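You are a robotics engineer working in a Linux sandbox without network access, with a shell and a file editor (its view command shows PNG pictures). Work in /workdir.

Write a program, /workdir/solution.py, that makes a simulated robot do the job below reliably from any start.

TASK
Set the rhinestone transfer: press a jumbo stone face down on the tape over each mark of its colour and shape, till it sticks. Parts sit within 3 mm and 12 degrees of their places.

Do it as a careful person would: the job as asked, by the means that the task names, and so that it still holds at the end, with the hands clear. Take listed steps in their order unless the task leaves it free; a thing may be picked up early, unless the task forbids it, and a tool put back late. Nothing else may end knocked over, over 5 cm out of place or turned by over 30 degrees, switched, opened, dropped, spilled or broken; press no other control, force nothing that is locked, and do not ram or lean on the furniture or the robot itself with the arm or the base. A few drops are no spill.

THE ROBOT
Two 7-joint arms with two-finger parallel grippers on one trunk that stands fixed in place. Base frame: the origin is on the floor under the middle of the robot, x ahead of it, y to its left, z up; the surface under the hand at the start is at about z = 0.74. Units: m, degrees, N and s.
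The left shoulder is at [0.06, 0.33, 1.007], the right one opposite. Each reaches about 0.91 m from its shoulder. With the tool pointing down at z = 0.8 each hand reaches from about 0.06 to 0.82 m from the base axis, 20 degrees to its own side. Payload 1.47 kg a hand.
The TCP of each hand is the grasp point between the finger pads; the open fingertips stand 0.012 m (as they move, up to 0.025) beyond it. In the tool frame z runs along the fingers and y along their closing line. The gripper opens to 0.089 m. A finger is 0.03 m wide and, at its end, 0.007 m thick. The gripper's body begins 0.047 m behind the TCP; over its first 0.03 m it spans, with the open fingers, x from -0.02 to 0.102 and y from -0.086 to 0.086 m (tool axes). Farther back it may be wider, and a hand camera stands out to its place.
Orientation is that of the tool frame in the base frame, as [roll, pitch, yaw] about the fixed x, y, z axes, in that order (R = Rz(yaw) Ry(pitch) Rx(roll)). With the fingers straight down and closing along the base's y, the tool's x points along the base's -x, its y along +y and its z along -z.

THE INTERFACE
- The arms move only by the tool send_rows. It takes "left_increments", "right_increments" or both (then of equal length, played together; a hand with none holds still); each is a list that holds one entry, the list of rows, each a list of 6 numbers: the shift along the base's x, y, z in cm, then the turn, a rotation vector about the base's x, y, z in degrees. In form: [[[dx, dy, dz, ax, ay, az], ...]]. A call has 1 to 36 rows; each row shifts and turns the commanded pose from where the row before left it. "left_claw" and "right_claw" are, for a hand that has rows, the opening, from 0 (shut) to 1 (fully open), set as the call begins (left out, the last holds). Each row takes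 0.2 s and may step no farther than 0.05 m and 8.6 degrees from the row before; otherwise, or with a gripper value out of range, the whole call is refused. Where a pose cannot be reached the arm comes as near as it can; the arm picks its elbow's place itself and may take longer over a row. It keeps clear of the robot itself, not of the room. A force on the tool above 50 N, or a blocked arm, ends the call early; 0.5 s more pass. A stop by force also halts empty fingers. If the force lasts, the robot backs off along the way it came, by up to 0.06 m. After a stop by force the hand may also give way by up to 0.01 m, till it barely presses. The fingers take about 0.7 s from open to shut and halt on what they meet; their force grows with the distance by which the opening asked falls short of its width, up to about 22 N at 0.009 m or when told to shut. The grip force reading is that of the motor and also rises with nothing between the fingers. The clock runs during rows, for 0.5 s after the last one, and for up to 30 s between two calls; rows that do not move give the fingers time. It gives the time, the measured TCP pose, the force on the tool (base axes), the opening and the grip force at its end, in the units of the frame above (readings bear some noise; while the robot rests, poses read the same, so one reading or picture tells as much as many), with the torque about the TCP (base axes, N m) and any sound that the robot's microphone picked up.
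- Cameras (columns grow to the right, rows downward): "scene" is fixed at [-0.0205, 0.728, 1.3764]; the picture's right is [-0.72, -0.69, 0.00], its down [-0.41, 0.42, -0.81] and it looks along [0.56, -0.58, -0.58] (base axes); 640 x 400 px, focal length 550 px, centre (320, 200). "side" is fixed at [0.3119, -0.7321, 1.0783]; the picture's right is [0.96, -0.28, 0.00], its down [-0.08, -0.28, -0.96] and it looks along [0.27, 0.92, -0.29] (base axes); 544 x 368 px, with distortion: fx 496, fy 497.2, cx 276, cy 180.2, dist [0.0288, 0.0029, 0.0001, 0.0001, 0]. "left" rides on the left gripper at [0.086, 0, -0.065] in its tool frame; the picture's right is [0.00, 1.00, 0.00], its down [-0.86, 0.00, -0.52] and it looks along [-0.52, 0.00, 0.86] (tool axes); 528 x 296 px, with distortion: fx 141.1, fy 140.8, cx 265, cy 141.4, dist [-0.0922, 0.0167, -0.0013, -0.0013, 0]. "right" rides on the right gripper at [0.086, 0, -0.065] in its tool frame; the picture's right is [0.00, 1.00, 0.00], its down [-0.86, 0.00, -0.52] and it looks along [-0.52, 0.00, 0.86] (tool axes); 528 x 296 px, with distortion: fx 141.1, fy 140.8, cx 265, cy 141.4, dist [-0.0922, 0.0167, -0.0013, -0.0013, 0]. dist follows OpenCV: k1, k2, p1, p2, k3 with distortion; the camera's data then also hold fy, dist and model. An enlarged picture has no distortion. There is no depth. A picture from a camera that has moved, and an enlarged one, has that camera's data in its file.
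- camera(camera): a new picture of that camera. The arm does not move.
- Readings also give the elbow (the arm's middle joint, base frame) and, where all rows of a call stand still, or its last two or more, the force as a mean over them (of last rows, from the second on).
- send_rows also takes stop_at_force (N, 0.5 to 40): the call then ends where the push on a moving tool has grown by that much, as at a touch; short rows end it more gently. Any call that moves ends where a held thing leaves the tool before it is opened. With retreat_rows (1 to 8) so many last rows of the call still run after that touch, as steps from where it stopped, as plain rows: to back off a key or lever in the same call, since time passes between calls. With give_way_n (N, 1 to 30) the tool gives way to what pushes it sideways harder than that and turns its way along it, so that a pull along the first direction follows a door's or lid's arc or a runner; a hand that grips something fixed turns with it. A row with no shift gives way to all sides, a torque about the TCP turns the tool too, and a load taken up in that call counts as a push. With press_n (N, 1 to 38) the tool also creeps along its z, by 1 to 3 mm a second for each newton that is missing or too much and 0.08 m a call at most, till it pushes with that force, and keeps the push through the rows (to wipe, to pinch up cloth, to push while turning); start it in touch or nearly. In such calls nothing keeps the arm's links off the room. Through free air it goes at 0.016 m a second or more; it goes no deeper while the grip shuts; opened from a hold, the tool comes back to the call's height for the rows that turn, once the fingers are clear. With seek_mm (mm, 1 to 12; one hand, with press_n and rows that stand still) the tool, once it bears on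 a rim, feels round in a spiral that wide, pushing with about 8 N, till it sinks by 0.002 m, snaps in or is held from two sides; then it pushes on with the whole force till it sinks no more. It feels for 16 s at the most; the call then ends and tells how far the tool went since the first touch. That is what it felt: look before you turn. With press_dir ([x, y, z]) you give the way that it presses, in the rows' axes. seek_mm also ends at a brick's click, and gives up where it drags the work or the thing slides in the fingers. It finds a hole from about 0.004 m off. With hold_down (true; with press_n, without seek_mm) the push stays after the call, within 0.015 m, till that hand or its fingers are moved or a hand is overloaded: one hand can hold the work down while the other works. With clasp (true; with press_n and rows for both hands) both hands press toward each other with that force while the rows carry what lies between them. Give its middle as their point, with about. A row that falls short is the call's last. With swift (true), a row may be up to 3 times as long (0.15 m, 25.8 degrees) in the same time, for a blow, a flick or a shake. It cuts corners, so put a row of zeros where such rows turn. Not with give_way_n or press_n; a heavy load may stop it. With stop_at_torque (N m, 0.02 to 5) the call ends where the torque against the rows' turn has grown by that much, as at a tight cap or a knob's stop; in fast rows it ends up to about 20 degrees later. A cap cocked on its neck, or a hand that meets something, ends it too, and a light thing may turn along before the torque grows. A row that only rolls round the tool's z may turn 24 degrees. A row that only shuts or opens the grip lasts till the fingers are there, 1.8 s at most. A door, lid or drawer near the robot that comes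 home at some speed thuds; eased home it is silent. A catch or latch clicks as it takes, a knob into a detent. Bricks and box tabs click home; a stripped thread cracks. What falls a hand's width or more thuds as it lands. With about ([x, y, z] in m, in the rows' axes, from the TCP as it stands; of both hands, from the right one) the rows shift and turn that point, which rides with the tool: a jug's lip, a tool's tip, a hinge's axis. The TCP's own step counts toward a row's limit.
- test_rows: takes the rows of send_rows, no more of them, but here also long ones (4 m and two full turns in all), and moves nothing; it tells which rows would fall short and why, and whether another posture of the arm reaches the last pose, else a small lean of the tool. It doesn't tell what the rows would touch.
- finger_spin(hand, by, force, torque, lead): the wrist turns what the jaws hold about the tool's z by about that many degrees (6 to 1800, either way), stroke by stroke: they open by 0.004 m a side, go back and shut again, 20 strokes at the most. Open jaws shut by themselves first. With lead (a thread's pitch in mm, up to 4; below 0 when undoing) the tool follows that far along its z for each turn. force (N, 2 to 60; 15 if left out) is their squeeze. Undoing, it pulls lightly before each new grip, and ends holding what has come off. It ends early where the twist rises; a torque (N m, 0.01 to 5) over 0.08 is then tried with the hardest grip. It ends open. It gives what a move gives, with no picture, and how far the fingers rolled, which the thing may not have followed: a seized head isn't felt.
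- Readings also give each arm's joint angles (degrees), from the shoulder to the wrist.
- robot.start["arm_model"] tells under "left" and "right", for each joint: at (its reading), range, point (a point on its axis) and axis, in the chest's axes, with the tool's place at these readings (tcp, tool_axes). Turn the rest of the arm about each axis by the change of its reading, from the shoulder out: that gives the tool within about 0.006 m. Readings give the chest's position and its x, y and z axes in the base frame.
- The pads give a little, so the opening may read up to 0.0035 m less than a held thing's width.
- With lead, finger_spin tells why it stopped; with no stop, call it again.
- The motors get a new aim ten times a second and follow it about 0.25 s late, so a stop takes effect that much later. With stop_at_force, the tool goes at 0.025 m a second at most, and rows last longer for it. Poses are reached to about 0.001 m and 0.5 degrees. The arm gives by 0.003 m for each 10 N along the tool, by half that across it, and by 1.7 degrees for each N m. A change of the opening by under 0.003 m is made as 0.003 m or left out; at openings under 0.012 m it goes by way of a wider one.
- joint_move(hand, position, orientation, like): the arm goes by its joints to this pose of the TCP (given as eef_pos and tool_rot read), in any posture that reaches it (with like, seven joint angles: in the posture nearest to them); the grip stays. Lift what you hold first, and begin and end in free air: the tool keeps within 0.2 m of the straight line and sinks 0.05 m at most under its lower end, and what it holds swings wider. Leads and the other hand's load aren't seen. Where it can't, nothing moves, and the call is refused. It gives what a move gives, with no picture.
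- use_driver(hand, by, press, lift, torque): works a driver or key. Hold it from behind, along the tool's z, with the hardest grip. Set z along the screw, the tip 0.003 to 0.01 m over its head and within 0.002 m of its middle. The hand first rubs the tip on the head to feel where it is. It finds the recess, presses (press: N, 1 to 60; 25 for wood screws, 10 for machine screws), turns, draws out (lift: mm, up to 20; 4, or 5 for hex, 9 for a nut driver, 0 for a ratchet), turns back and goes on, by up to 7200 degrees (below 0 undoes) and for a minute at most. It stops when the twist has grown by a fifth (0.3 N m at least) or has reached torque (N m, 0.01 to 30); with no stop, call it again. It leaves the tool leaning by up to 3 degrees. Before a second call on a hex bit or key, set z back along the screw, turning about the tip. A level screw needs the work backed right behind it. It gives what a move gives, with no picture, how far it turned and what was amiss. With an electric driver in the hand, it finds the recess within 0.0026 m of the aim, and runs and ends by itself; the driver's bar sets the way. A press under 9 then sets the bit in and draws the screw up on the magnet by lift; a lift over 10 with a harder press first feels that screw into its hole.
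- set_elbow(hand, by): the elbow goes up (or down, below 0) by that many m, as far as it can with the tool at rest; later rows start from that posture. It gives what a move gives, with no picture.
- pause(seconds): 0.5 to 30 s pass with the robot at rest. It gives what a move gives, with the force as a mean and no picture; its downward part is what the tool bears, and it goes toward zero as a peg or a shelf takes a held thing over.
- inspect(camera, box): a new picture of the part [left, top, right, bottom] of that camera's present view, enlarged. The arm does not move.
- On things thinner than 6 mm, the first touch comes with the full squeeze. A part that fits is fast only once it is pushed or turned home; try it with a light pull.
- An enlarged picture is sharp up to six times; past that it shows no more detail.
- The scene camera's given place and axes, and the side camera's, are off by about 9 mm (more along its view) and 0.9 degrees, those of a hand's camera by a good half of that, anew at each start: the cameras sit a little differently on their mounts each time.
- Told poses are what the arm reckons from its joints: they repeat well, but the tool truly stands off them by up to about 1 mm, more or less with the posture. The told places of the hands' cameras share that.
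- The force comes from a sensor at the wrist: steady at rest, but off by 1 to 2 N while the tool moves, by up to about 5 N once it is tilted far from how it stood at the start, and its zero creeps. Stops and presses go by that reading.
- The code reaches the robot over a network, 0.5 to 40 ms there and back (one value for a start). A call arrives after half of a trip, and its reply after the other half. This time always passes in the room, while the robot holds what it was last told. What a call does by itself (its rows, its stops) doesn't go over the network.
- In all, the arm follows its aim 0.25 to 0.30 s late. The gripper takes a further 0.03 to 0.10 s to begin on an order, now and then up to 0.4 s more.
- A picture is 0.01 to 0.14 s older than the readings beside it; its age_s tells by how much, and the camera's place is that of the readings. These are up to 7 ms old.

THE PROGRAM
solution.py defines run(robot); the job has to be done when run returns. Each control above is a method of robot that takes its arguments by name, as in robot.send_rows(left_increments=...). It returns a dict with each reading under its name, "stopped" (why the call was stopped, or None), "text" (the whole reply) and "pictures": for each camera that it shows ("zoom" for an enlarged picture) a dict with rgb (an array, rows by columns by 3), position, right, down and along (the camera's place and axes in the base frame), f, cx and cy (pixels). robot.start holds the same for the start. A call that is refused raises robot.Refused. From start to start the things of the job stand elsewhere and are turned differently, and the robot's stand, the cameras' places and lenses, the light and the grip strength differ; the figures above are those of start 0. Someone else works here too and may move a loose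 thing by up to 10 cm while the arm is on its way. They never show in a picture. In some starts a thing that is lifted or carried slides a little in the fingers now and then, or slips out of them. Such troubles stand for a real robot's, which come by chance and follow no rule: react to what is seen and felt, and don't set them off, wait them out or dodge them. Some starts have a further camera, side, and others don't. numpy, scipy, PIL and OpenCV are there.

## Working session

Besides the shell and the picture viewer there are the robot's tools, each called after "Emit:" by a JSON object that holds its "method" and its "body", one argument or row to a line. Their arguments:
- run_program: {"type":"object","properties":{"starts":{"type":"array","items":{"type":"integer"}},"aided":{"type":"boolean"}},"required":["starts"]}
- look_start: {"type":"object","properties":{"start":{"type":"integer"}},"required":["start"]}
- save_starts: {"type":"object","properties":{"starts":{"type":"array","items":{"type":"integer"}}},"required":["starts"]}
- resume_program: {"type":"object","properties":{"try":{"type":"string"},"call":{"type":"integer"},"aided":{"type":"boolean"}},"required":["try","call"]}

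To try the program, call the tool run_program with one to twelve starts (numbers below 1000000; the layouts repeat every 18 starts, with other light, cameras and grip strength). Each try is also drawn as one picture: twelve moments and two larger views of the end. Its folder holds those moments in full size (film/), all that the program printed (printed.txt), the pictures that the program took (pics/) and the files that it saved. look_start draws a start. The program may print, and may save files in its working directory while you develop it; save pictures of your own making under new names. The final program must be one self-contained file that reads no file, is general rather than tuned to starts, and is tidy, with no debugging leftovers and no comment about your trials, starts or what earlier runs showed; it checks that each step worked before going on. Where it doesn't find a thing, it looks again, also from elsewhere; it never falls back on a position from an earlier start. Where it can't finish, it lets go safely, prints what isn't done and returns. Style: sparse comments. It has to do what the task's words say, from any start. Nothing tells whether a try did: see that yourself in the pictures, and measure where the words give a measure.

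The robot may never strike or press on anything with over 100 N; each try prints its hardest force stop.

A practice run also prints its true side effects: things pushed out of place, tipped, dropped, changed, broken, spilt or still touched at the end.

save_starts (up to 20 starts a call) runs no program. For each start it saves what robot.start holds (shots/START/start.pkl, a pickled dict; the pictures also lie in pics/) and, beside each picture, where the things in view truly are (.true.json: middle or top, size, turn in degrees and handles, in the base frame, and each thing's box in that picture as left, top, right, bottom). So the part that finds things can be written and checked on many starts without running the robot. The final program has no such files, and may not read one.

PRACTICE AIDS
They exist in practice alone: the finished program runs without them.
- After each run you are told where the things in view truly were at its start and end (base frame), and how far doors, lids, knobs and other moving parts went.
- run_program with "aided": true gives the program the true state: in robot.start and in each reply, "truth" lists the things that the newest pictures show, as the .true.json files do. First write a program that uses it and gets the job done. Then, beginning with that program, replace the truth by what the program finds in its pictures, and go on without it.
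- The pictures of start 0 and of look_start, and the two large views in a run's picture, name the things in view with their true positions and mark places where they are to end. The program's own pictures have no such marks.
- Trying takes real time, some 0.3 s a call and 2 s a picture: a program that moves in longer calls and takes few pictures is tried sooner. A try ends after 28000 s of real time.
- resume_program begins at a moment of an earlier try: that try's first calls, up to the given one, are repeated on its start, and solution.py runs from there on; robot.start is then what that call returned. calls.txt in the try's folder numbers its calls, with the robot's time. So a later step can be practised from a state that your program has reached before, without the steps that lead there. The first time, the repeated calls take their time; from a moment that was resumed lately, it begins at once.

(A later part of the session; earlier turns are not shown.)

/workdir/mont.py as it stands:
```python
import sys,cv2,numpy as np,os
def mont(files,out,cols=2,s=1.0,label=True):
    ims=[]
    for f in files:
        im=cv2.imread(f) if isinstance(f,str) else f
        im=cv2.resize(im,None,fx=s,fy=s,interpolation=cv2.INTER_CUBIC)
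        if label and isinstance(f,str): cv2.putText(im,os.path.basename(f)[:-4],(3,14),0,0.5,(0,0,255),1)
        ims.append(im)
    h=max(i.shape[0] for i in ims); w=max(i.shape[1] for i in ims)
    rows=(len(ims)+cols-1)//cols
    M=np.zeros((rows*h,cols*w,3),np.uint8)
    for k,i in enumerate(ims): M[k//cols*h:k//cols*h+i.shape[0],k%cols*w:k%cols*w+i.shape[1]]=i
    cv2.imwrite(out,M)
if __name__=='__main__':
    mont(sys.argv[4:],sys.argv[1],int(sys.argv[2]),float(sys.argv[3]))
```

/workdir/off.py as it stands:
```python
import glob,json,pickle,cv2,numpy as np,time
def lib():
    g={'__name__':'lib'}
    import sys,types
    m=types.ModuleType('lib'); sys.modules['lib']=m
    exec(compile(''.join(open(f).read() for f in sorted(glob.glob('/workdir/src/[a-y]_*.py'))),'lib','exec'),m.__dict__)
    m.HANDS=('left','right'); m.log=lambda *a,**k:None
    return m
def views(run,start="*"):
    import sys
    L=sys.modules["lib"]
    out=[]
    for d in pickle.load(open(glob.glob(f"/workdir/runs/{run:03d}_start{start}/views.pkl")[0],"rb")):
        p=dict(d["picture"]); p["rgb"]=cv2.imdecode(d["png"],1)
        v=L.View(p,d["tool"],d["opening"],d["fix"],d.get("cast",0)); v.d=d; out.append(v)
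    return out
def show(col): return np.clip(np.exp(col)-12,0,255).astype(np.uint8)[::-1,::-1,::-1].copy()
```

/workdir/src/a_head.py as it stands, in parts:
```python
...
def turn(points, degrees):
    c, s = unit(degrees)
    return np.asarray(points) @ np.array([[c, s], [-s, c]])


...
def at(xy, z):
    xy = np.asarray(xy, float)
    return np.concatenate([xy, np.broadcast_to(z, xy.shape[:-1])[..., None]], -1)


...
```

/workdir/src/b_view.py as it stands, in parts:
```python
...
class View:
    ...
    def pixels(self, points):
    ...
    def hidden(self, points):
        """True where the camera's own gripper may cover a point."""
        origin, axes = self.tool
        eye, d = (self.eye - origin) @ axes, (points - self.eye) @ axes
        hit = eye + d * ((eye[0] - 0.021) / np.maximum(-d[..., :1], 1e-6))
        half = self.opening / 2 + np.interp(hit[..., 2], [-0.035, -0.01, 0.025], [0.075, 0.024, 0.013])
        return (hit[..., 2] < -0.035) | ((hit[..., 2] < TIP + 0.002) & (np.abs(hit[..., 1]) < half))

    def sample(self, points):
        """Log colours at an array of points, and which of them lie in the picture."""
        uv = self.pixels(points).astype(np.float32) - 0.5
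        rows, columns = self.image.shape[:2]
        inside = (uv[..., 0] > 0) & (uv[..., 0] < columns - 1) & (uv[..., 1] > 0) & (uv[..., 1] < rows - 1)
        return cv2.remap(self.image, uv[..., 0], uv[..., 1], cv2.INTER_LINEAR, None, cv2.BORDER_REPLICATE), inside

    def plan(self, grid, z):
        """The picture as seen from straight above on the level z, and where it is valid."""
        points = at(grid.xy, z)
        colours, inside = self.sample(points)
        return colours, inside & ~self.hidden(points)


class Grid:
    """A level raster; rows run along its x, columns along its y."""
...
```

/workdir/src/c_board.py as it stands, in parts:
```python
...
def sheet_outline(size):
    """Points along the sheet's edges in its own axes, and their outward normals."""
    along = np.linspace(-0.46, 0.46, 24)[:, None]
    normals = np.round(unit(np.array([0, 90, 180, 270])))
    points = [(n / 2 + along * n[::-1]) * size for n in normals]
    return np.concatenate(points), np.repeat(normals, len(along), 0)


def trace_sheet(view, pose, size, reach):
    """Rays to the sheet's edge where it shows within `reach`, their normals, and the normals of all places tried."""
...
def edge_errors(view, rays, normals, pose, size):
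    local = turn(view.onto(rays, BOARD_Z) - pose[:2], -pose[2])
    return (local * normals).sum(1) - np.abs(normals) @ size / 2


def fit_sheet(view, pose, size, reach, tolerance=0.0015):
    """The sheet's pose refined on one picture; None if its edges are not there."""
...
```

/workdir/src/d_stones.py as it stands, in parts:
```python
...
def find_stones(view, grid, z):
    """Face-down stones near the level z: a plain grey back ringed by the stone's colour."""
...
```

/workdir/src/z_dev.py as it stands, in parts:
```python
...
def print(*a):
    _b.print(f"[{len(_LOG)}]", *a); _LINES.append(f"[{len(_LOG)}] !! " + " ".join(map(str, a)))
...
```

View /workdir/runs/016_start1/film.png

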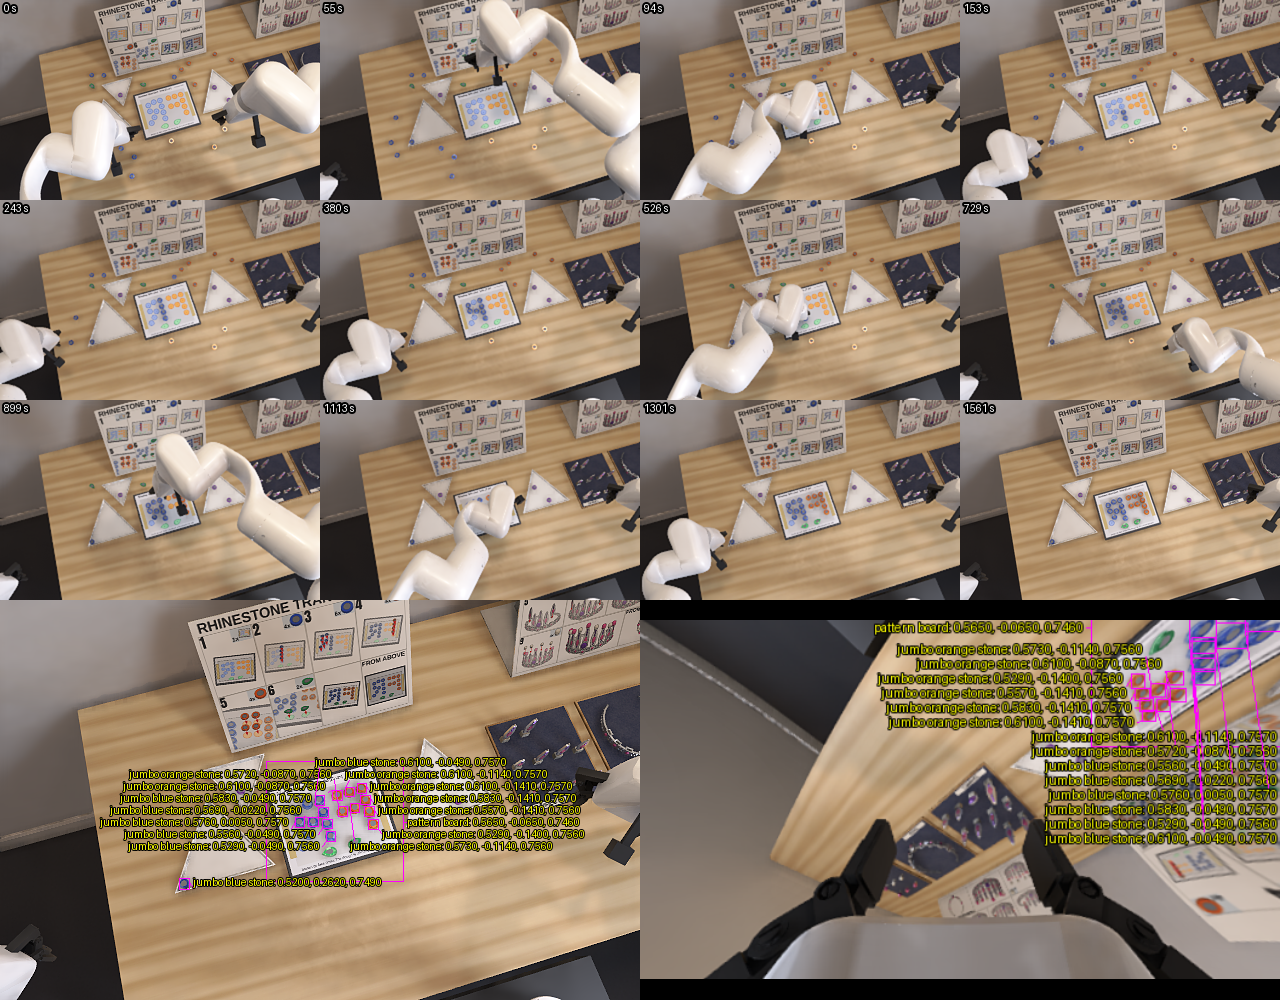

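```bash
cd /workdir; cut -c1-170 runs/016_start1/log.txt | grep -v survey | head -110
```

```text
[47] take l blue round n=0.0 xy=[344.3, 141.2] z=749.0 yaw=344.0 ahead=0.0 direct=1.0 t=83.3
[50] hover mark=[0.0, 0.2] score=[0.83, 0.6] held=[-0.9, 0.3] angle=4.0
[50] lay dz=-0.4 arm=[-0.0, 0.3] miss=[-0.4, 0.4] f=0.1
[50] press f=8.1 idle=0.2 z=-1.4 xy=[0.5, -0.4]
[52] check err=[-0.2, 0.1] angle=-89.9 score=0.51
[54] take l blue round n=1.0 xy=[412.2, 114.4] z=749.0 yaw=348.0 ahead=-2.0 direct=1.0 t=116.6
[57] hover mark=[0.4, 0.0] score=[0.81, 0.5] held=[0.3, 0.1] angle=-12.3
[57] lay dz=-0.3 arm=[0.5, -0.3] miss=[0.2, -0.2] f=2.1
[57] press f=6.4 idle=0.4 z=-1.6 xy=[0.6, -0.2]
[59] check err=[-0.1, -0.1] angle=-89.9 score=0.51
[61] take l blue round n=2.0 xy=[483.3, 330.6] z=749.0 yaw=20.0 ahead=-2.0 direct=1.0 t=151.3
[64] hover mark=[-0.1, 0.1] score=[0.77, 0.49] held=[-0.2, -0.1] angle=20.2
[64] lay dz=-0.2 arm=[-0.2, 0.2] miss=[-0.4, 0.2] f=0.5
[64] press f=7.8 idle=0.3 z=-1.6 xy=[0.5, -0.4]
[66] check err=[0.1, 0.4] angle=-89.9 score=0.52
[68] take l blue round n=3.0 xy=[460.5, 156.1] z=749.0 yaw=356.0 ahead=-2.0 direct=1.0 t=186.2
[71] hover mark=[0.1, 0.2] score=[0.81, 0.46] held=[-0.3, -0.1] angle=-3.9
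[71] lay dz=0.0 arm=[0.3, -0.2] miss=[0.3, -0.2] f=0.4
[71] press f=8.5 idle=0.1 z=-1.6 xy=[0.9, -0.4]
[75] check err=[0.4, -0.9] angle=-90.0 score=0.52
[77] take l blue round n=4.0 xy=[520.1, 262.2] z=749.0 yaw=180.0 ahead=-6.0 direct=1.0 t=225.4
[78] !! Trying again: the fingers met something beside a blue round stone.
[80] take l blue round n=4.0 xy=[539.8, 345.0] z=749.0 yaw=20.0 ahead=-6.0 direct=1.0 t=243.2
[85] hover mark=[0.3, -0.6] score=[0.86, 0.48] held=[0.6, -0.3] angle=-67.9
[85] lay dz=-0.3 arm=[0.7, -0.8] miss=[0.7, -1.1] f=0.6
[85] press f=8.4 idle=0.2 z=-1.9 xy=[0.6, -0.0]
[89] check err=[-0.6, -0.8] angle=-90.0 score=0.57
[91] take l blue round n=5.0 xy=[636.6, 307.5] z=749.0 yaw=16.0 ahead=-2.0 direct=1.0 t=294.7
[94] hover mark=[-0.2, 0.4] score=[0.85, 0.49] held=[-0.0, -0.2] angle=-59.8
[94] lay dz=-0.3 arm=[0.0, 0.2] miss=[-0.0, -0.0] f=0.2
[94] press f=7.6 idle=-0.4 z=-1.5 xy=[1.0, -0.6]
[98] check err=[0.5, -0.1] angle=-90.0 score=0.59
[100] take r blue round n=6.0 xy=[698.9, -140.7] z=749.0 yaw=356.0 ahead=-4.0 direct=1.0 t=343.3
[103] hover mark=[0.1, 1.1] score=[0.82, 0.47] held=[0.2, 0.8] angle=-4.0
[103] lay dz=-0.1 arm=[0.0, 0.6] miss=[-0.1, 0.6] f=0.3
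[103] press f=7.2 idle=0.0 z=-0.3 xy=[0.5, 0.5]
[105] check err=[0.1, 0.1] angle=-89.4 score=0.52
[107] take l blue round n=7.0 xy=[519.6, 261.7] z=749.0 yaw=180.0 ahead=-2.0 direct=1.0 t=381.6
[108] !! Trying again: the fingers met something beside a blue round stone.
[110] take l blue round n=7.0 xy=[791.7, 154.0] z=749.0 yaw=4.0 ahead=-4.0 direct=0.0 t=400.1
[113] take l blue round n=7.0 xy=[399.0, 182.4] z=749.0 yaw=356.0 ahead=-2.0 direct=1.0 t=426.2
[118] hover mark=[0.4, 0.3] score=[0.83, 0.51] held=[0.9, -0.7] angle=-108.0
[118] lay dz=-0.3 arm=[-0.2, 0.4] miss=[-0.1, 0.1] f=0.2
[118] press f=8.0 idle=0.1 z=-1.7 xy=[0.9, -0.6]
[122] check err=[0.5, -0.6] angle=-89.9 score=0.59
[124] take l blue round n=8.0 xy=[807.8, 205.5] z=749.0 yaw=8.0 ahead=-4.0 direct=0.0 t=481.0
[127] take l blue round n=8.0 xy=[398.7, 185.9] z=749.0 yaw=356.0 ahead=6.0 direct=1.0 t=506.6
[130] hover mark=[0.1, -0.1] score=[0.83, 0.59] held=[-0.0, 0.1] angle=7.9
[130] lay dz=-0.4 arm=[-0.4, 0.2] miss=[-0.8, 0.3] f=0.4
[130] press f=7.3 idle=-0.1 z=-1.5 xy=[0.2, -0.1]
[132] check err=[0.1, 0.7] angle=-89.9 score=0.52
[134] take l blue round n=9.0 xy=[519.7, 261.7] z=749.0 yaw=180.0 ahead=-4.0 direct=1.0 t=540.6
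[135] !! Trying again: the fingers met something beside a blue round stone.
[170] take l blue round n=9.0 xy=[519.6, 261.8] z=749.0 yaw=180.0 ahead=-4.0 direct=1.0 t=595.0
[171] !! Trying again: the fingers met something beside a blue round stone.
[173] take l blue round n=9.0 xy=[519.8, 262.1] z=749.0 yaw=180.0 ahead=-4.0 direct=1.0 t=613.1
[174] !! Trying again: the fingers met something beside a blue round stone.
[176] take l blue round n=9.0 xy=[520.0, 261.7] z=749.0 yaw=180.0 ahead=-4.0 direct=1.0 t=631.2
[177] !! Trying again: the fingers met something beside a blue round stone.
[212] take l blue round n=9.0 xy=[520.2, 261.9] z=749.0 yaw=180.0 ahead=-4.0 direct=1.0 t=686.6
[213] !! Trying again: the fingers met something beside a blue round stone.
[215] take l blue round n=9.0 xy=[520.1, 261.7] z=749.0 yaw=180.0 ahead=-4.0 direct=1.0 t=705.1
[216] !! Trying again: the fingers met something beside a blue round stone.
[218] take r orange round n=10.0 xy=[362.2, -203.5] z=749.0 yaw=4.0 ahead=0.0 direct=1.0 t=727.5
[221] hover mark=[0.2, 0.4] score=[0.86, 0.61] held=[0.0, 0.6] angle=0.0
[221] lay dz=-0.2 arm=[0.1, 0.3] miss=[-0.1, 0.3] f=-0.1
[221] press f=8.4 idle=0.0 z=-0.5 xy=[0.5, 0.4]
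[223] check err=[-0.1, -0.1] angle=-89.5 score=0.74
[225] take r orange round n=11.0 xy=[418.7, -268.6] z=749.0 yaw=352.0 ahead=-2.0 direct=1.0 t=760.3
[228] hover mark=[0.2, 0.1] score=[0.85, 0.63] held=[-1.0, -0.1] angle=-8.2
[228] lay dz=0.2 arm=[0.5, 0.1] miss=[0.7, 0.1] f=0.2
[228] press f=7.5 idle=0.0 z=-0.4 xy=[0.6, 0.6]
[230] check err=[-0.2, -0.8] angle=-89.5 score=0.74
[232] take r orange round n=12.0 xy=[433.7, -46.1] z=749.0 yaw=8.0 ahead=-4.0 direct=1.0 t=792.7
[235] hover mark=[0.3, -0.1] score=[0.86, 0.65] held=[0.4, 0.5] angle=8.1
[235] lay dz=0.0 arm=[0.3, 0.2] miss=[0.3, 0.2] f=0.2
[235] press f=9.4 idle=-0.5 z=-0.8 xy=[0.2, -0.0]
[237] check err=[0.1, -0.4] angle=-89.5 score=0.74
[239] take r orange round n=13.0 xy=[638.9, -215.2] z=749.0 yaw=352.0 ahead=-4.0 direct=1.0 t=824.7
[242] hover mark=[0.7, 0.2] score=[0.85, 0.62] held=[0.1, 0.6] angle=-4.0
[242] lay dz=0.2 arm=[0.4, 0.1] miss=[0.6, 0.1] f=0.1
[242] press f=8.5 idle=-0.3 z=-0.6 xy=[0.8, 0.5]
[244] check err=[-0.1, -0.2] angle=-89.5 score=0.74
[246] take r orange round n=14.0 xy=[703.1, -409.9] z=749.0 yaw=332.0 ahead=4.0 direct=1.0 t=857.0
[251] hover mark=[0.8, 0.8] score=[0.87, 0.6] held=[-0.2, 1.1] angle=64.3
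[251] lay dz=-0.2 arm=[-0.6, -0.7] miss=[-0.6, -0.5] f=0.3
[251] press f=8.1 idle=-0.6 z=-0.6 xy=[0.5, -0.6]
[255] check err=[-0.5, 0.4] angle=-89.5 score=0.81
[257] take r orange round n=15.0 xy=[724.5, -181.5] z=749.0 yaw=352.0 ahead=6.0 direct=1.0 t=907.1
[262] hover mark=[0.9, 0.2] score=[0.87, 0.61] held=[-0.2, 0.5] angle=80.0
[262] lay dz=0.0 arm=[0.8, -0.6] miss=[0.8, -0.5] f=0.1
[262] press f=9.2 idle=-0.7 z=-0.6 xy=[1.1, -0.1]
[266] check err=[-0.5, -1.0] angle=-89.5 score=0.81
[268] take r orange round n=16.0 xy=[742.5, -221.3] z=749.0 yaw=352.0 ahead=2.0 direct=1.0 t=956.6
[273] hover mark=[0.6, 0.8] score=[0.87, 0.64] held=[-0.2, 1.8] angle=84.4
[273] lay dz=-0.1 arm=[0.3, -1.2] miss=[0.3, -1.1] f=0.1
[273] press f=8.3 idle=-0.7 z=-0.6 xy=[1.2, -0.6]
[277] check err=[-1.1, -0.2] angle=-89.5 score=0.8
[279] take r orange round n=17.0 xy=[753.6, -347.8] z=749.0 yaw=324.0 ahead=2.0 direct=1.0 t=1006.4
[284] hover mark=[0.8, 0.0] score=[0.87, 0.65] held=[-0.4, 1.8] angle=52.3
[284] lay dz=0.1 arm=[0.3, -0.6] miss=[0.3, -0.7] f=0.0
[284] press f=7.6 idle=-0.8 z=-0.6 xy=[0.4, -0.4]
[288] check err=[-0.1, 0.1] angle=-89.5 score=0.81
[290] take r green drop n=18.0 xy=[702.4, 0.6] z=749.0 yaw=236.0 ahead=0.0 direct=1.0 t=1056.2
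[293] hover mark=[0.6, 0.3] score=[0.62, 0.55] held=[-0.5, 1.6] angle=-0.7
[293] lay dz=0.3 arm=[0.2, 0.0] miss=[0.1, -0.2] f=-0.2
[293] press f=7.9 idle=-0.8 z=-0.5 xy=[0.8, 0.4]
[295] check err=[-0.7, 0.3] angle=0.6 score=0.71
[297] take l green drop n=19.0 xy=[755.5, 213.7] z=749.0 yaw=28.0 ahead=0.0 direct=1.0 t=1100.8
[300] hover mark=[0.6, 0.2] score=[0.7, 0.56] held=[0.3, 0.7] angle=0.5
```

```bash
cd /workdir; ls -la --time-style=full-iso runs/016_start1 | head -20; ls -la --time-style=full-iso runs/016_start1/pics | sed -n '4p;$p'; du -sh runs/016_start1; grep survey runs/016_start1/log.txt | head -2; cat > t6.py <<'E'
from off import *
from mont import mont
np.set_printoptions(suppress=True,precision=4)
L=lib(); V=views(16)
ims=[]
xy=np.array([0.520,0.262])
for k in (75,76,77,105,106):
    v=V[k]; print(k,v.d['stack'],v.eye)
    for z in (0.749,0.753):
        S=L.find_stones(v,L.Grid(xy,0.06,0.0007),z); print('  ',z,[(s.kind,s.xy,round(s.score,2)) for s in S])
    ims.append(show(v.plan(L.Grid(xy,0.03,0.0002),0.753)[0]))
mont(ims,'v/m1.png',5,1)
E
python3 t6.py
```

```text
total 124560
drwxr-xr-x  4 agent agent      4096 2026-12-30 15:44:15.738712267 +0000 .
drwxr-xr-x 22 agent agent      4096 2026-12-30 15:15:17.022648719 +0000 ..
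-rw-r--r--  1 agent agent     27411 1970-01-01 00:00:00.000000000 +0000 calls.txt
drwxr-xr-x  2 agent agent      4096 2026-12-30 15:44:15.626712263 +0000 film
-rw-r--r--  1 agent agent   1767655 1970-01-01 00:00:00.000000000 +0000 film.png
-rw-r--r--  1 agent agent     11679 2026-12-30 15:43:35.096183201 +0000 log.txt
drwxr-xr-x  2 agent agent     36864 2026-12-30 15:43:31.016471344 +0000 pics
-rw-r--r--  1 agent agent      1616 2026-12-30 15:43:35.096183201 +0000 printed.txt
-rw-r--r--  1 agent agent     53472 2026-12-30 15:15:17.026249954 +0000 solution.py
-rw-r--r--  1 agent agent 125620798 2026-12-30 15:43:35.094710782 +0000 views.pkl
-rw-r--r-- 1 agent agent    275 1970-01-01 00:00:00.000000000 +0000 000_left.json
-rw-r--r-- 1 agent agent 218729 1970-01-01 00:00:00.000000000 +0000 997_zoom.png
250M	runs/016_start1
[45] survey br4(461,156,0) br5(484,331,0) br5(518,262,4) br4(698,-141,0) br2(346,141,0) br5(541,345,0) br3(413,114,0) br5(637,307,0) br4(793,153,-2) br3(810,205,-2) gd5(755,213,0) gd2(703,0,-3) od2(570,-134,4) od1(566,-123,12) or4(360,-203,0) or5(638,-215,0) or3(417,-269,0) or2(433,-46,0) or4(724,-182,0) or5(742,-222,0) or3(702,-411,0) or2(752,-348,0) pr6(529,-329,3) pr5(599,-291,3) pr6(681,105,3)
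[168] survey br6(519,263,2) gd4(756,213,0) gd2(703,0,-4) od5(571,-133,4) or7(434,-45,0) or4(361,-203,0) or5(417,-269,0) or6(637,-214,0) or5(725,-182,0) or3(743,-222,0) or3(702,-411,0) or2(752,-349,0) pr4(600,-291,2) pr3(680,105,3) pr6(529,-329,3)
75 ['zoom', 'look', 'examine', 'step', 'attempt'] [0.4073 0.2058 0.9299]
   0.749 []
   0.753 []
76 ['zoom', 'look', 'examine', 'step', 'attempt'] [0.4121 0.2699 0.9296]
   0.749 [(('blue', 'round'), array([0.5201, 0.2622]), 0.54)]
   0.753 [(('blue', 'round'), array([0.5177, 0.2624]), 0.53)]
77 ['zoom', 'look', 'take', 'step', 'attempt'] [0.6059 0.2613 0.8864]
   0.749 []
   0.753 []
105 ['zoom', 'look', 'examine', 'step', 'attempt'] [0.4096 0.2694 0.9299]
   0.749 [(('blue', 'round'), array([0.5196, 0.2617]), 0.56)]
   0.753 [(('blue', 'round'), array([0.5172, 0.2619]), 0.56)]
106 ['zoom', 'look', 'examine', 'step', 'attempt'] [0.4051 0.2053 0.9306]
   0.749 []
   0.753 []
```

View /workdir/v/m1.png

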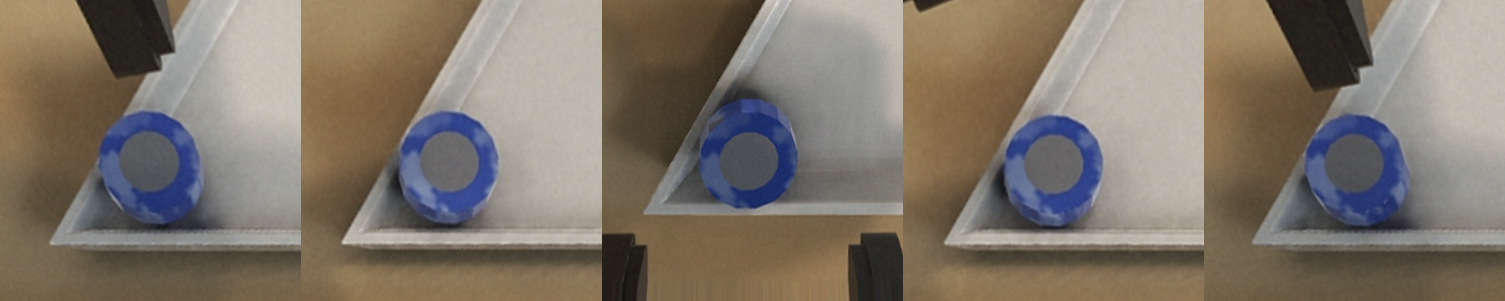

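```bash
cd /workdir; grep -n -i -B2 -A22 "swift" runs/013_start0/solution.py runs/012_start0/solution.py runs/011_start0/solution.py | cut -c1-220 | head -70; nproc; free -g | head -2; df -h /workdir | tail -1
```

```text
2
               total        used        free      shared  buff/cache   available
Mem:               3           0           3           0           0           3
/dev/vda        252G  2.0G   80G   3% /
```

```bash
cd /workdir; grep -l -i "swift" runs/*/solution.py *.py; for r in 011 012 013; do echo == $r; sed -n '/^def run/,$p' runs/${r}_start0/solution.py | cut -c1-200 | head -50; tail -12 runs/${r}_start0/printed.txt | cut -c1-200; done
```

```text
== 011
def run(robot):
    x = X(robot); h = 'left'
    M0 = np.array([0.5282, 0.1017]); R = ori(20)
    for off, F in ((0.0,1),(0.0,2),(0.0,4), (0.002,4), (0.004,4), (0.006,4), (0.010,4), (0.03,4), (0.03,7), (0,4)):
        M = M0+[0, -off]
        print('=== off', off, 'F', F)
        x.go(h, [*M, 0.785], R, still=1)
        x.go(h, [*M, 0.783], R, still=1)
        x.rows(h, [[0,0,-0.025,0,0,0]]*36, tag='set', stop_at_force=F)
        x.truth(M)
        for f in (0.7, 0.9, 1.1, 1.4, 1.8, 2.4):
            x.rows(h, [[0,0,0.02,0,0,0]]*17, tag=f'pull{f}', stop_at_force=f)
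            if not x.last['stopped']: break
pull1.1 157.2 [0.528, 0.0715, 0.7797] [179.8, -0.4, -159.7] F [-0.6, 0.0, 0.0] T [0.0, -0.07, -0.01] op 0.0195 21.5 [58.0, 32.0, -31.2, 111.9, 24.1, 43.0, -147.1] stopped in row 5 (left hand): the for
pull1.4 158.7 [0.528, 0.0715, 0.7797] [179.8, -0.4, -159.7] F [-0.6, -0.3, -0.1] T [0.03, -0.08, 0.0] op 0.0195 22.7 [57.9, 32.0, -31.2, 111.9, 24.0, 42.9, -147.1] stopped in row 5 (left hand): the fo
pull1.8 160.2 [0.5281, 0.0715, 0.7798] [179.8, -0.4, -159.7] F [-0.3, -0.2, 0.1] T [0.04, -0.03, 0.0] op 0.0195 21.9 [57.9, 32.0, -31.2, 111.9, 24.0, 42.9, -147.1] stopped in row 5 (left hand): the fo
pull2.4 164.2 [0.5285, 0.0715, 0.7829] [179.8, -0.4, -159.7] F [-0.4, -0.1, 0.0] T [0.01, -0.05, 0.0] op 0.0195 21.7 [58.0, 31.6, -31.3, 111.9, 23.7, 43.3, -146.9] None []
=== off 0 F 4
 165.3 [0.5279, 0.1024, 0.7852] [-179.7, -0.2, -160.1] F [-0.4, -0.1, 0.0] T [0.01, -0.04, 0.0] op 0.0195 21.7 [56.0, 28.8, -31.7, 116.0, 23.0, 41.3, -150.2] None []
 166.2 [0.5277, 0.102, 0.7833] [-180.0, 0.3, -160.2] F [-0.2, -0.1, -0.1] T [0.02, -0.04, 0.01] op 0.0195 22.3 [56.4, 29.0, -31.7, 116.2, 22.8, 40.6, -149.8] None []
set 172.0 [0.5278, 0.1018, 0.7796] [-180.0, 0.3, -160.1] F [-0.1, -0.2, 0.5] T [0.0, -0.05, 0.0] op 0.0195 21.7 [56.0, 29.4, -31.3, 116.1, 23.0, 40.3, -149.9] stopped in row 26 (left hand): the force 
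TRUTH [('pattern board', [0.564, 0.085, 0.746], -90.0, 0, [0.74, 0.752], []), ('jumbo blue stone', [0.528, 0.102, 0.756], 103.0, 0, [0.752, 0.761], [])]
pull0.7 172.7 [0.5277, 0.1019, 0.7796] [-180.0, 0.3, -160.2] F [0.1, -0.3, -0.3] T [0.03, -0.03, 0.0] op 0.0195 21.9 [56.1, 29.4, -31.3, 116.2, 22.9, 40.2, -149.9] stopped in row 1 (left hand): the fo
pull0.9 173.4 [0.5276, 0.1019, 0.7796] [-180.0, 0.3, -160.2] F [-0.9, 0.1, 0.4] T [0.05, -0.03, 0.0] op 0.0195 21.8 [56.1, 29.4, -31.3, 116.2, 22.9, 40.3, -149.9] stopped in row 1 (left hand): the for
pull1.1 177.3 [0.5275, 0.1016, 0.7827] [-179.9, 0.3, -160.2] F [-0.5, -0.1, -0.1] T [0.02, -0.07, 0.0] op 0.0195 21.5 [56.2, 29.0, -31.5, 116.2, 22.6, 40.5, -149.7] None []
== 012
def run(robot):
    arms = [Arm(robot, h) for h in HANDS]
    truth = robot.start["truth"]
    def park(arm):
        arm.move(replace(arm.aim, tip=at(arm.aim.tip[:2], max(arm.aim.tip[2], 0.95))), arm.plain([0.33, arm.side * 0.45, 1.0]), opening=FULL_OPENING)
    park(arms[1])
    pose = None
    for arm in arms:
        s = arm.side
        _TAG[0] = "survey"
        for xy in ((0.40, 0.42), (0.66, 0.40), (0.64, 0.12), (0.42, 0.10)):
            arm.move(arm.plain([xy[0], s * xy[1], 1.0]))
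            print(arm.hand, xy, arm.aim, arm.reading[arm.hand + "_joint angles"])
            arm.tiles()
        _TAG[0] = "spot"
        arm.move(arm.plain([0.5, s * 0.02, 1.0]))
        found = spot_sheet(arm.look(np.array([0.56, 0]), BOARD_Z, 0.25), SHEET_SIZE)
        print("spot", found, truth[0]["centre"], truth[0]["yaw"])
        pose = np.array([*truth[0]["centre"][:2], truth[0]["yaw"]]) if found is None else found
        views = []
        _TAG[0] = "calib"
        for height, swing in ((0.17, 30), (0.17, 90), (0.17, 150), (0.05, 130), (0.05, 40)):
            yaw = arm.outward(pose) + s * swing
            tip = pose[:2] + unit(yaw) * (0.04 if height < 0.1 else 0)
            arm.move(arm.posed(at(tip, BOARD_Z + height), yaw))
            views.append(arm.look(pose[:2], BOARD_Z, 0.155))
            if height < 0.1:
                views.append(arm.whole())
        fix, p2, size, misfit = adjust(views, pose, SHEET_SIZE)
        print("calib", arm.hand, np.degrees(fix[:3]).round(2), (fix[3:] * 1e3).round(1), p2.round(4), size.round(4), round(misfit * 1e3, 2))
        arm.fix = fix
        _TAG[0] = "close"
        stones = [t for t in truth[1:] if t["centre"][1] * s > 0.0]
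        for t in sorted(stones, key=lambda t: t["centre"][1] * s)[::2]:
            xy = np.array(t["centre"][:2])
            try:
                arm.move(replace(arm.aim, tip=at(arm.aim.tip[:2], 0.83)), arm.plain(at(xy - [0.02, 0], 0.83)), opening=0.03)
                arm.look(xy, TABLE_Z + STONE_H, 0.05)
            except Trouble as e:
                print(e)
        park(arm)


# ================= development only
import pickle as _pickle, time as _time, traceback as _tb
_LOG = []
_TAG = [""]
_frame = Arm.frame
def _logged(self, picture):
    v = _frame(self, picture)
spot [5.66272408e-01 7.83490730e-02 9.02763378e+01] [0.565, 0.085, 0.746] -90.0
Traceback (most recent call last):
  File "solution.py", line 432, in run
    _run(robot)
    ~~~~^^^^^^^
  File "solution.py", line 394, in run
    arm.move(arm.posed(at(tip, BOARD_Z + height), yaw))
    ~~~~~~~~^^^^^^^^^^^^^^^^^^^^^^^^^^^^^^^^^^^^^^^^^^^
  File "solution.py", line 332, in move
    raise Trouble(f"the {self.hand} arm did not get to {goal.tip.round(3)}")
<run_path>.Trouble: the right arm did not get to [0.566 0.078 0.922]

== 013
def run(robot):
    arms = [Arm(robot, h) for h in HANDS]
    print(robot.start["arm_model"]["right"])
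    rng = np.random.default_rng(0)
    def show(arm, tag=""):
        extra = [t for t in arm.reading['text'].split('\n') if not t.startswith(('left', 'right', 'chest', 't:'))]
        print(arm.hand[0], tag, arm.aim.tip.round(2), round(arm.aim.yaw), round(arm.aim.yaw - arm.outward(arm.aim.tip)), round(norm(arm.aim.lean)), np.round(arm.reading[arm.hand + "_joint angles"]).as
    def reset(arm):
        pose = arm.plain([0.40, arm.side * 0.42, 0.98])
        az = arm.outward(pose.tip)
        arm.reading = robot.joint_move(hand=arm.hand, position=pose.tcp.tolist(), orientation=pose.rotation.as_euler("xyz", degrees=True).tolist(), like=[-arm.side * az, -20, 0, 120, 0, 80, -150])
        arm.aim = pose
        show(arm, "reset")
    for arm in arms:
        reset(arm)
    for arm in arms:
        s = arm.side
        for k in range(24):
            if k % 2:
                xy, sw = [rng.uniform(0.45, 0.62), s * rng.uniform(-0.1, 0.1)], rng.uniform(30, 210)
            else:
                xy, sw = [rng.uniform(0.3, 0.78), s * rng.uniform(0, 0.45)], 30
            try:
                arm.move(arm.posed(at(xy, 0.9), arm.outward(np.array(xy)) + s * sw))
                show(arm)
            except Trouble as e:
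                show(arm, str(e))
        reset(arm)
r  [ 0.45 -0.07  0.9 ] -173 -207 0 [ 30   2   3 122   0  56  27] [ 0.11 -0.3   1.3 ] []
r  [ 0.76 -0.07  0.9 ] -9 -30 12 [  13   53   17   49  -15   67 -144] [ 0.32 -0.26  1.14] []
r  [ 0.62 -0.08  0.9 ] -154 -178 0 [27 29 -4 84  2 67 -3] [ 0.23 -0.25  1.24] []
r  [ 0.53 -0.1   0.9 ] -4 -30 0 [  11   12   16  110   -4   59 -147] [ 0.17 -0.29  1.28] []
r  [ 0.59 -0.08  0.9 ] -53 -78 0 [ 17  23  10  94  -4  64 -99] [ 0.21 -0.27  1.25] []
r  [ 0.56 -0.2   0.9 ] -15 -30 0 [   4   11   12  111   -2   58 -148] [ 0.16 -0.31  1.29] []
r  [0.61 0.09 0.9 ] -124 -162 1 [ 38  51   0  49   0  80 -18] [ 0.27 -0.17  1.15] []
r  [ 0.59 -0.01  0.9 ] 1 -30 0 [  14   33   22   80  -13   69 -142] [ 0.25 -0.26  1.23] []
r  [0.57 0.1  0.9 ] -127 -166 0 [ 39  43   1  62  -1  75 -13] [ 0.24 -0.18  1.18] []
r  [ 0.55 -0.42  0.9 ] -40 -30 0 [  -5    7   -6  116    1   57 -151] [ 0.15 -0.34  1.29] []
r  [ 0.46 -0.07  0.9 ] -9 -42 0 [  18    5   16  119   -2   57 -137] [ 0.13 -0.29  1.29] []
r reset [ 0.4  -0.42  0.98] -45 -30 0 [  -1  -25  -12  134   -5   70 -146] [-0.02 -0.34  1.29] []
```

```bash
cd /workdir; cat > t6.py <<'E'
from off import *
from mont import mont
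np.set_printoptions(suppress=True,precision=4,linewidth=200)
L=lib(); V=views(16)
ims=[]
size=np.array([0.226,0.186])
for k,v in enumerate(V[:310]):
    if v.d['stack'][0]=='whole':
        b=v.d['board']
        rays,n,tried=L.trace_sheet(v,b,size,0.003)
        e=L.edge_errors(v,rays,n,b,size)
        p=L.fit_sheet(v,b,size,0.006)
        if v.d['stack'][2]!='line_up' or p is None: print(k,v.d['stack'][2],None if p is None else ((p-b)*[1e3,1e3,1]).round(1),np.abs(n[abs(e)<0.0015]).sum(0),np.abs(n).sum(0),np.abs(tried).sum(0))
        if p is None and len(ims)<6:
            im=v.picture['rgb'][...,::-1].copy(); im=cv2.resize(im,None,fx=1.3,fy=1.3)
            pts,_=L.sheet_outline(size); P=L.at(b[:2]+L.turn(pts,b[2]),0.752)
            for q,h in zip(v.pixels(P)*1.3,v.hidden(P)): cv2.circle(im,tuple(np.clip(q,-999,9999).astype(int).tolist()),1,(0,0,255) if h else (0,255,0),-1)
            ims.append(im)
mont(ims,'v/m1.png',2,1)
E
python3 t6.py
```

```text
50 set_held [ 0.1 -0.1 -0.1] [31. 24.] [31. 24.] [31. 24.]
57 set_held [ 0.3 -0.1  0. ] [39. 24.] [39. 24.] [39. 24.]
64 set_held [ 0.3  0.4 -0. ] [45. 24.] [45. 24.] [45. 24.]
71 set_held None [48.  5.] [48.  5.] [48.  5.]
73 set_held None [48.  5.] [48.  5.] [48.  5.]
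81 line_up None [ 0. 42.] [ 0. 42.] [ 0. 42.]
83 line_up None [ 0. 42.] [ 0. 42.] [ 0. 42.]
85 set_held None [ 0. 39.] [ 0. 42.] [ 0. 42.]
87 set_held None [ 0. 40.] [ 0. 40.] [ 0. 40.]
94 set_held None [ 6. 35.] [ 6. 35.] [ 6. 35.]
96 set_held None [ 6. 36.] [ 6. 36.] [ 6. 36.]
103 set_held [ 0.2 -0.  -0.1] [36.  8.] [36.  8.] [36.  8.]
114 line_up None [ 3. 29.] [ 3. 38.] [ 3. 38.]
116 line_up None [ 2. 37.] [ 2. 39.] [ 2. 39.]
118 set_held None [ 2. 36.] [ 2. 36.] [ 2. 36.]
120 set_held None [ 3. 32.] [ 3. 37.] [ 3. 37.]
130 set_held [0.2 0.2 0. ] [28. 24.] [28. 24.] [28. 24.]
221 set_held [0.2 0.4 0.1] [24. 24.] [24. 24.] [24. 24.]
228 set_held [0.3 0.3 0.1] [34. 24.] [34. 24.] [34. 24.]
235 set_held [-0.2 -0.2  0.1] [38. 17.] [38. 17.] [38. 17.]
242 set_held [0.2 0.  0.1] [36. 12.] [36. 12.] [36. 12.]
247 line_up None [ 0. 33.] [ 0. 33.] [ 0. 36.]
249 line_up None [ 0. 34.] [ 0. 34.] [ 0. 36.]
251 set_held None [ 0. 32.] [ 0. 32.] [ 0. 35.]
253 set_held None [ 0. 32.] [ 0. 32.] [ 0. 34.]
258 line_up None [ 0. 39.] [ 0. 39.] [ 0. 39.]
260 line_up None [ 0. 39.] [ 0. 39.] [ 0. 39.]
262 set_held None [ 0. 37.] [ 0. 37.] [ 0. 37.]
264 set_held None [ 0. 39.] [ 0. 39.] [ 0. 39.]
269 line_up None [ 0. 34.] [ 0. 34.] [ 0. 37.]
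271 line_up None [ 0. 34.] [ 0. 34.] [ 0. 37.]
273 set_held None [ 0. 32.] [ 0. 32.] [ 0. 34.]
275 set_held None [ 0. 33.] [ 0. 33.] [ 0. 35.]
280 line_up None [ 0. 40.] [ 0. 40.] [ 0. 40.]
282 line_up None [ 0. 40.] [ 0. 40.] [ 0. 40.]
284 set_held None [ 0. 39.] [ 0. 39.] [ 0. 39.]
286 set_held None [ 0. 39.] [ 0. 39.] [ 0. 39.]
293 set_held [ 0.2  0.2 -0. ] [24. 31.] [24. 31.] [24. 31.]
300 set_held [-0.1  0.6  0.2] [23. 32.] [23. 32.] [23. 32.]
303 review [-0.7 -0.1 -0. ] [41. 24.] [41. 24.] [41. 24.]
```

View /workdir/v/m1.png

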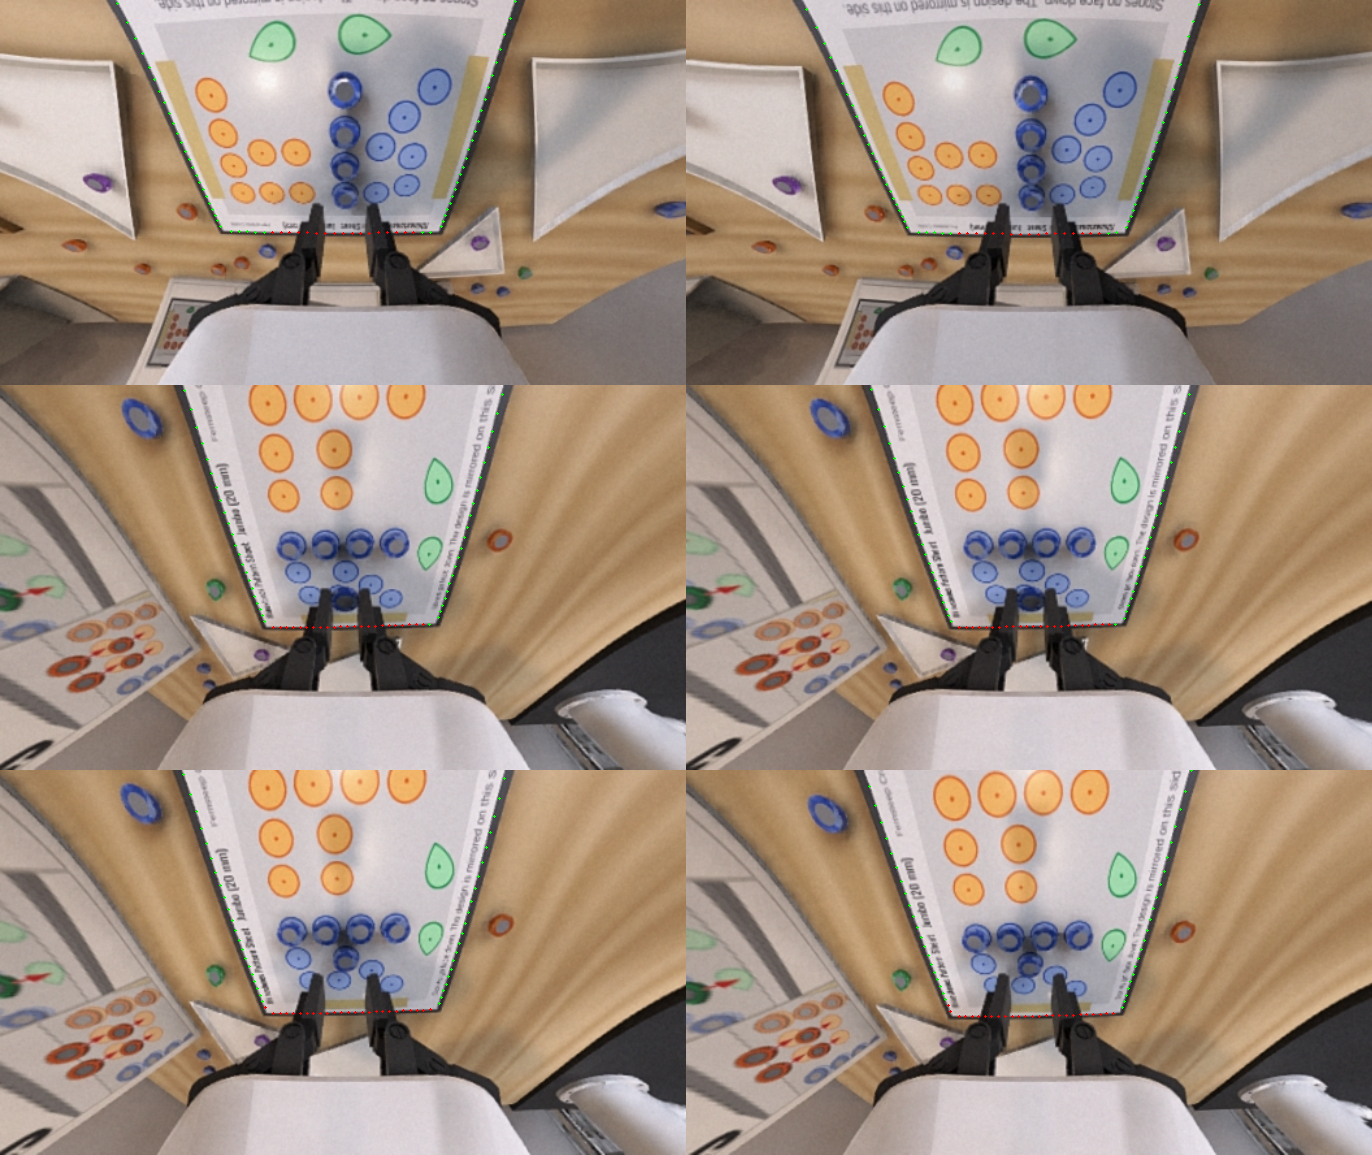

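```bash
cd /workdir; cat > t7.py <<'E'
from off import *
from mont import mont
L=lib(); V=views(16)
ims=[]
for k in (81,85,303):
    v=V[k]; o,a=v.tool
    # picture rectified onto the plane x=0.021 of the tool
    Z,Y=np.meshgrid(np.arange(0.04,-0.06,-0.00025),np.arange(-0.11,0.11,0.00025),indexing='ij')
    P=o+np.stack([0*Z+0.021,Y,Z],-1)@a.T
    c,ins=v.sample(P); im=np.clip(np.exp(c)-12,0,255).astype(np.uint8)[...,::-1].copy()
    far=v.eye+(P-v.eye)*3
    h=v.hidden(far).astype(np.uint8); e=cv2.morphologyEx(h,cv2.MORPH_GRADIENT,np.ones((2,2),np.uint8))>0
    im[e]=(0,0,255)
    for z in np.arange(0.04,-0.06,-0.01): cv2.putText(im,'%d'%round(z*1e3),(0,int((0.04-z)/0.00025)+4),0,0.4,(0,255,0))
    for y in np.arange(-0.1,0.11,0.01): cv2.putText(im,'%d'%round(y*1e3),(int((y+0.11)/0.00025)-6,12),0,0.35,(0,255,0))
    ims.append(im); print(v.opening)
mont(ims,'v/m1.png',1,0.9)
E
python3 t7.py
```

```text
0.0201
0.03
0.0884
```

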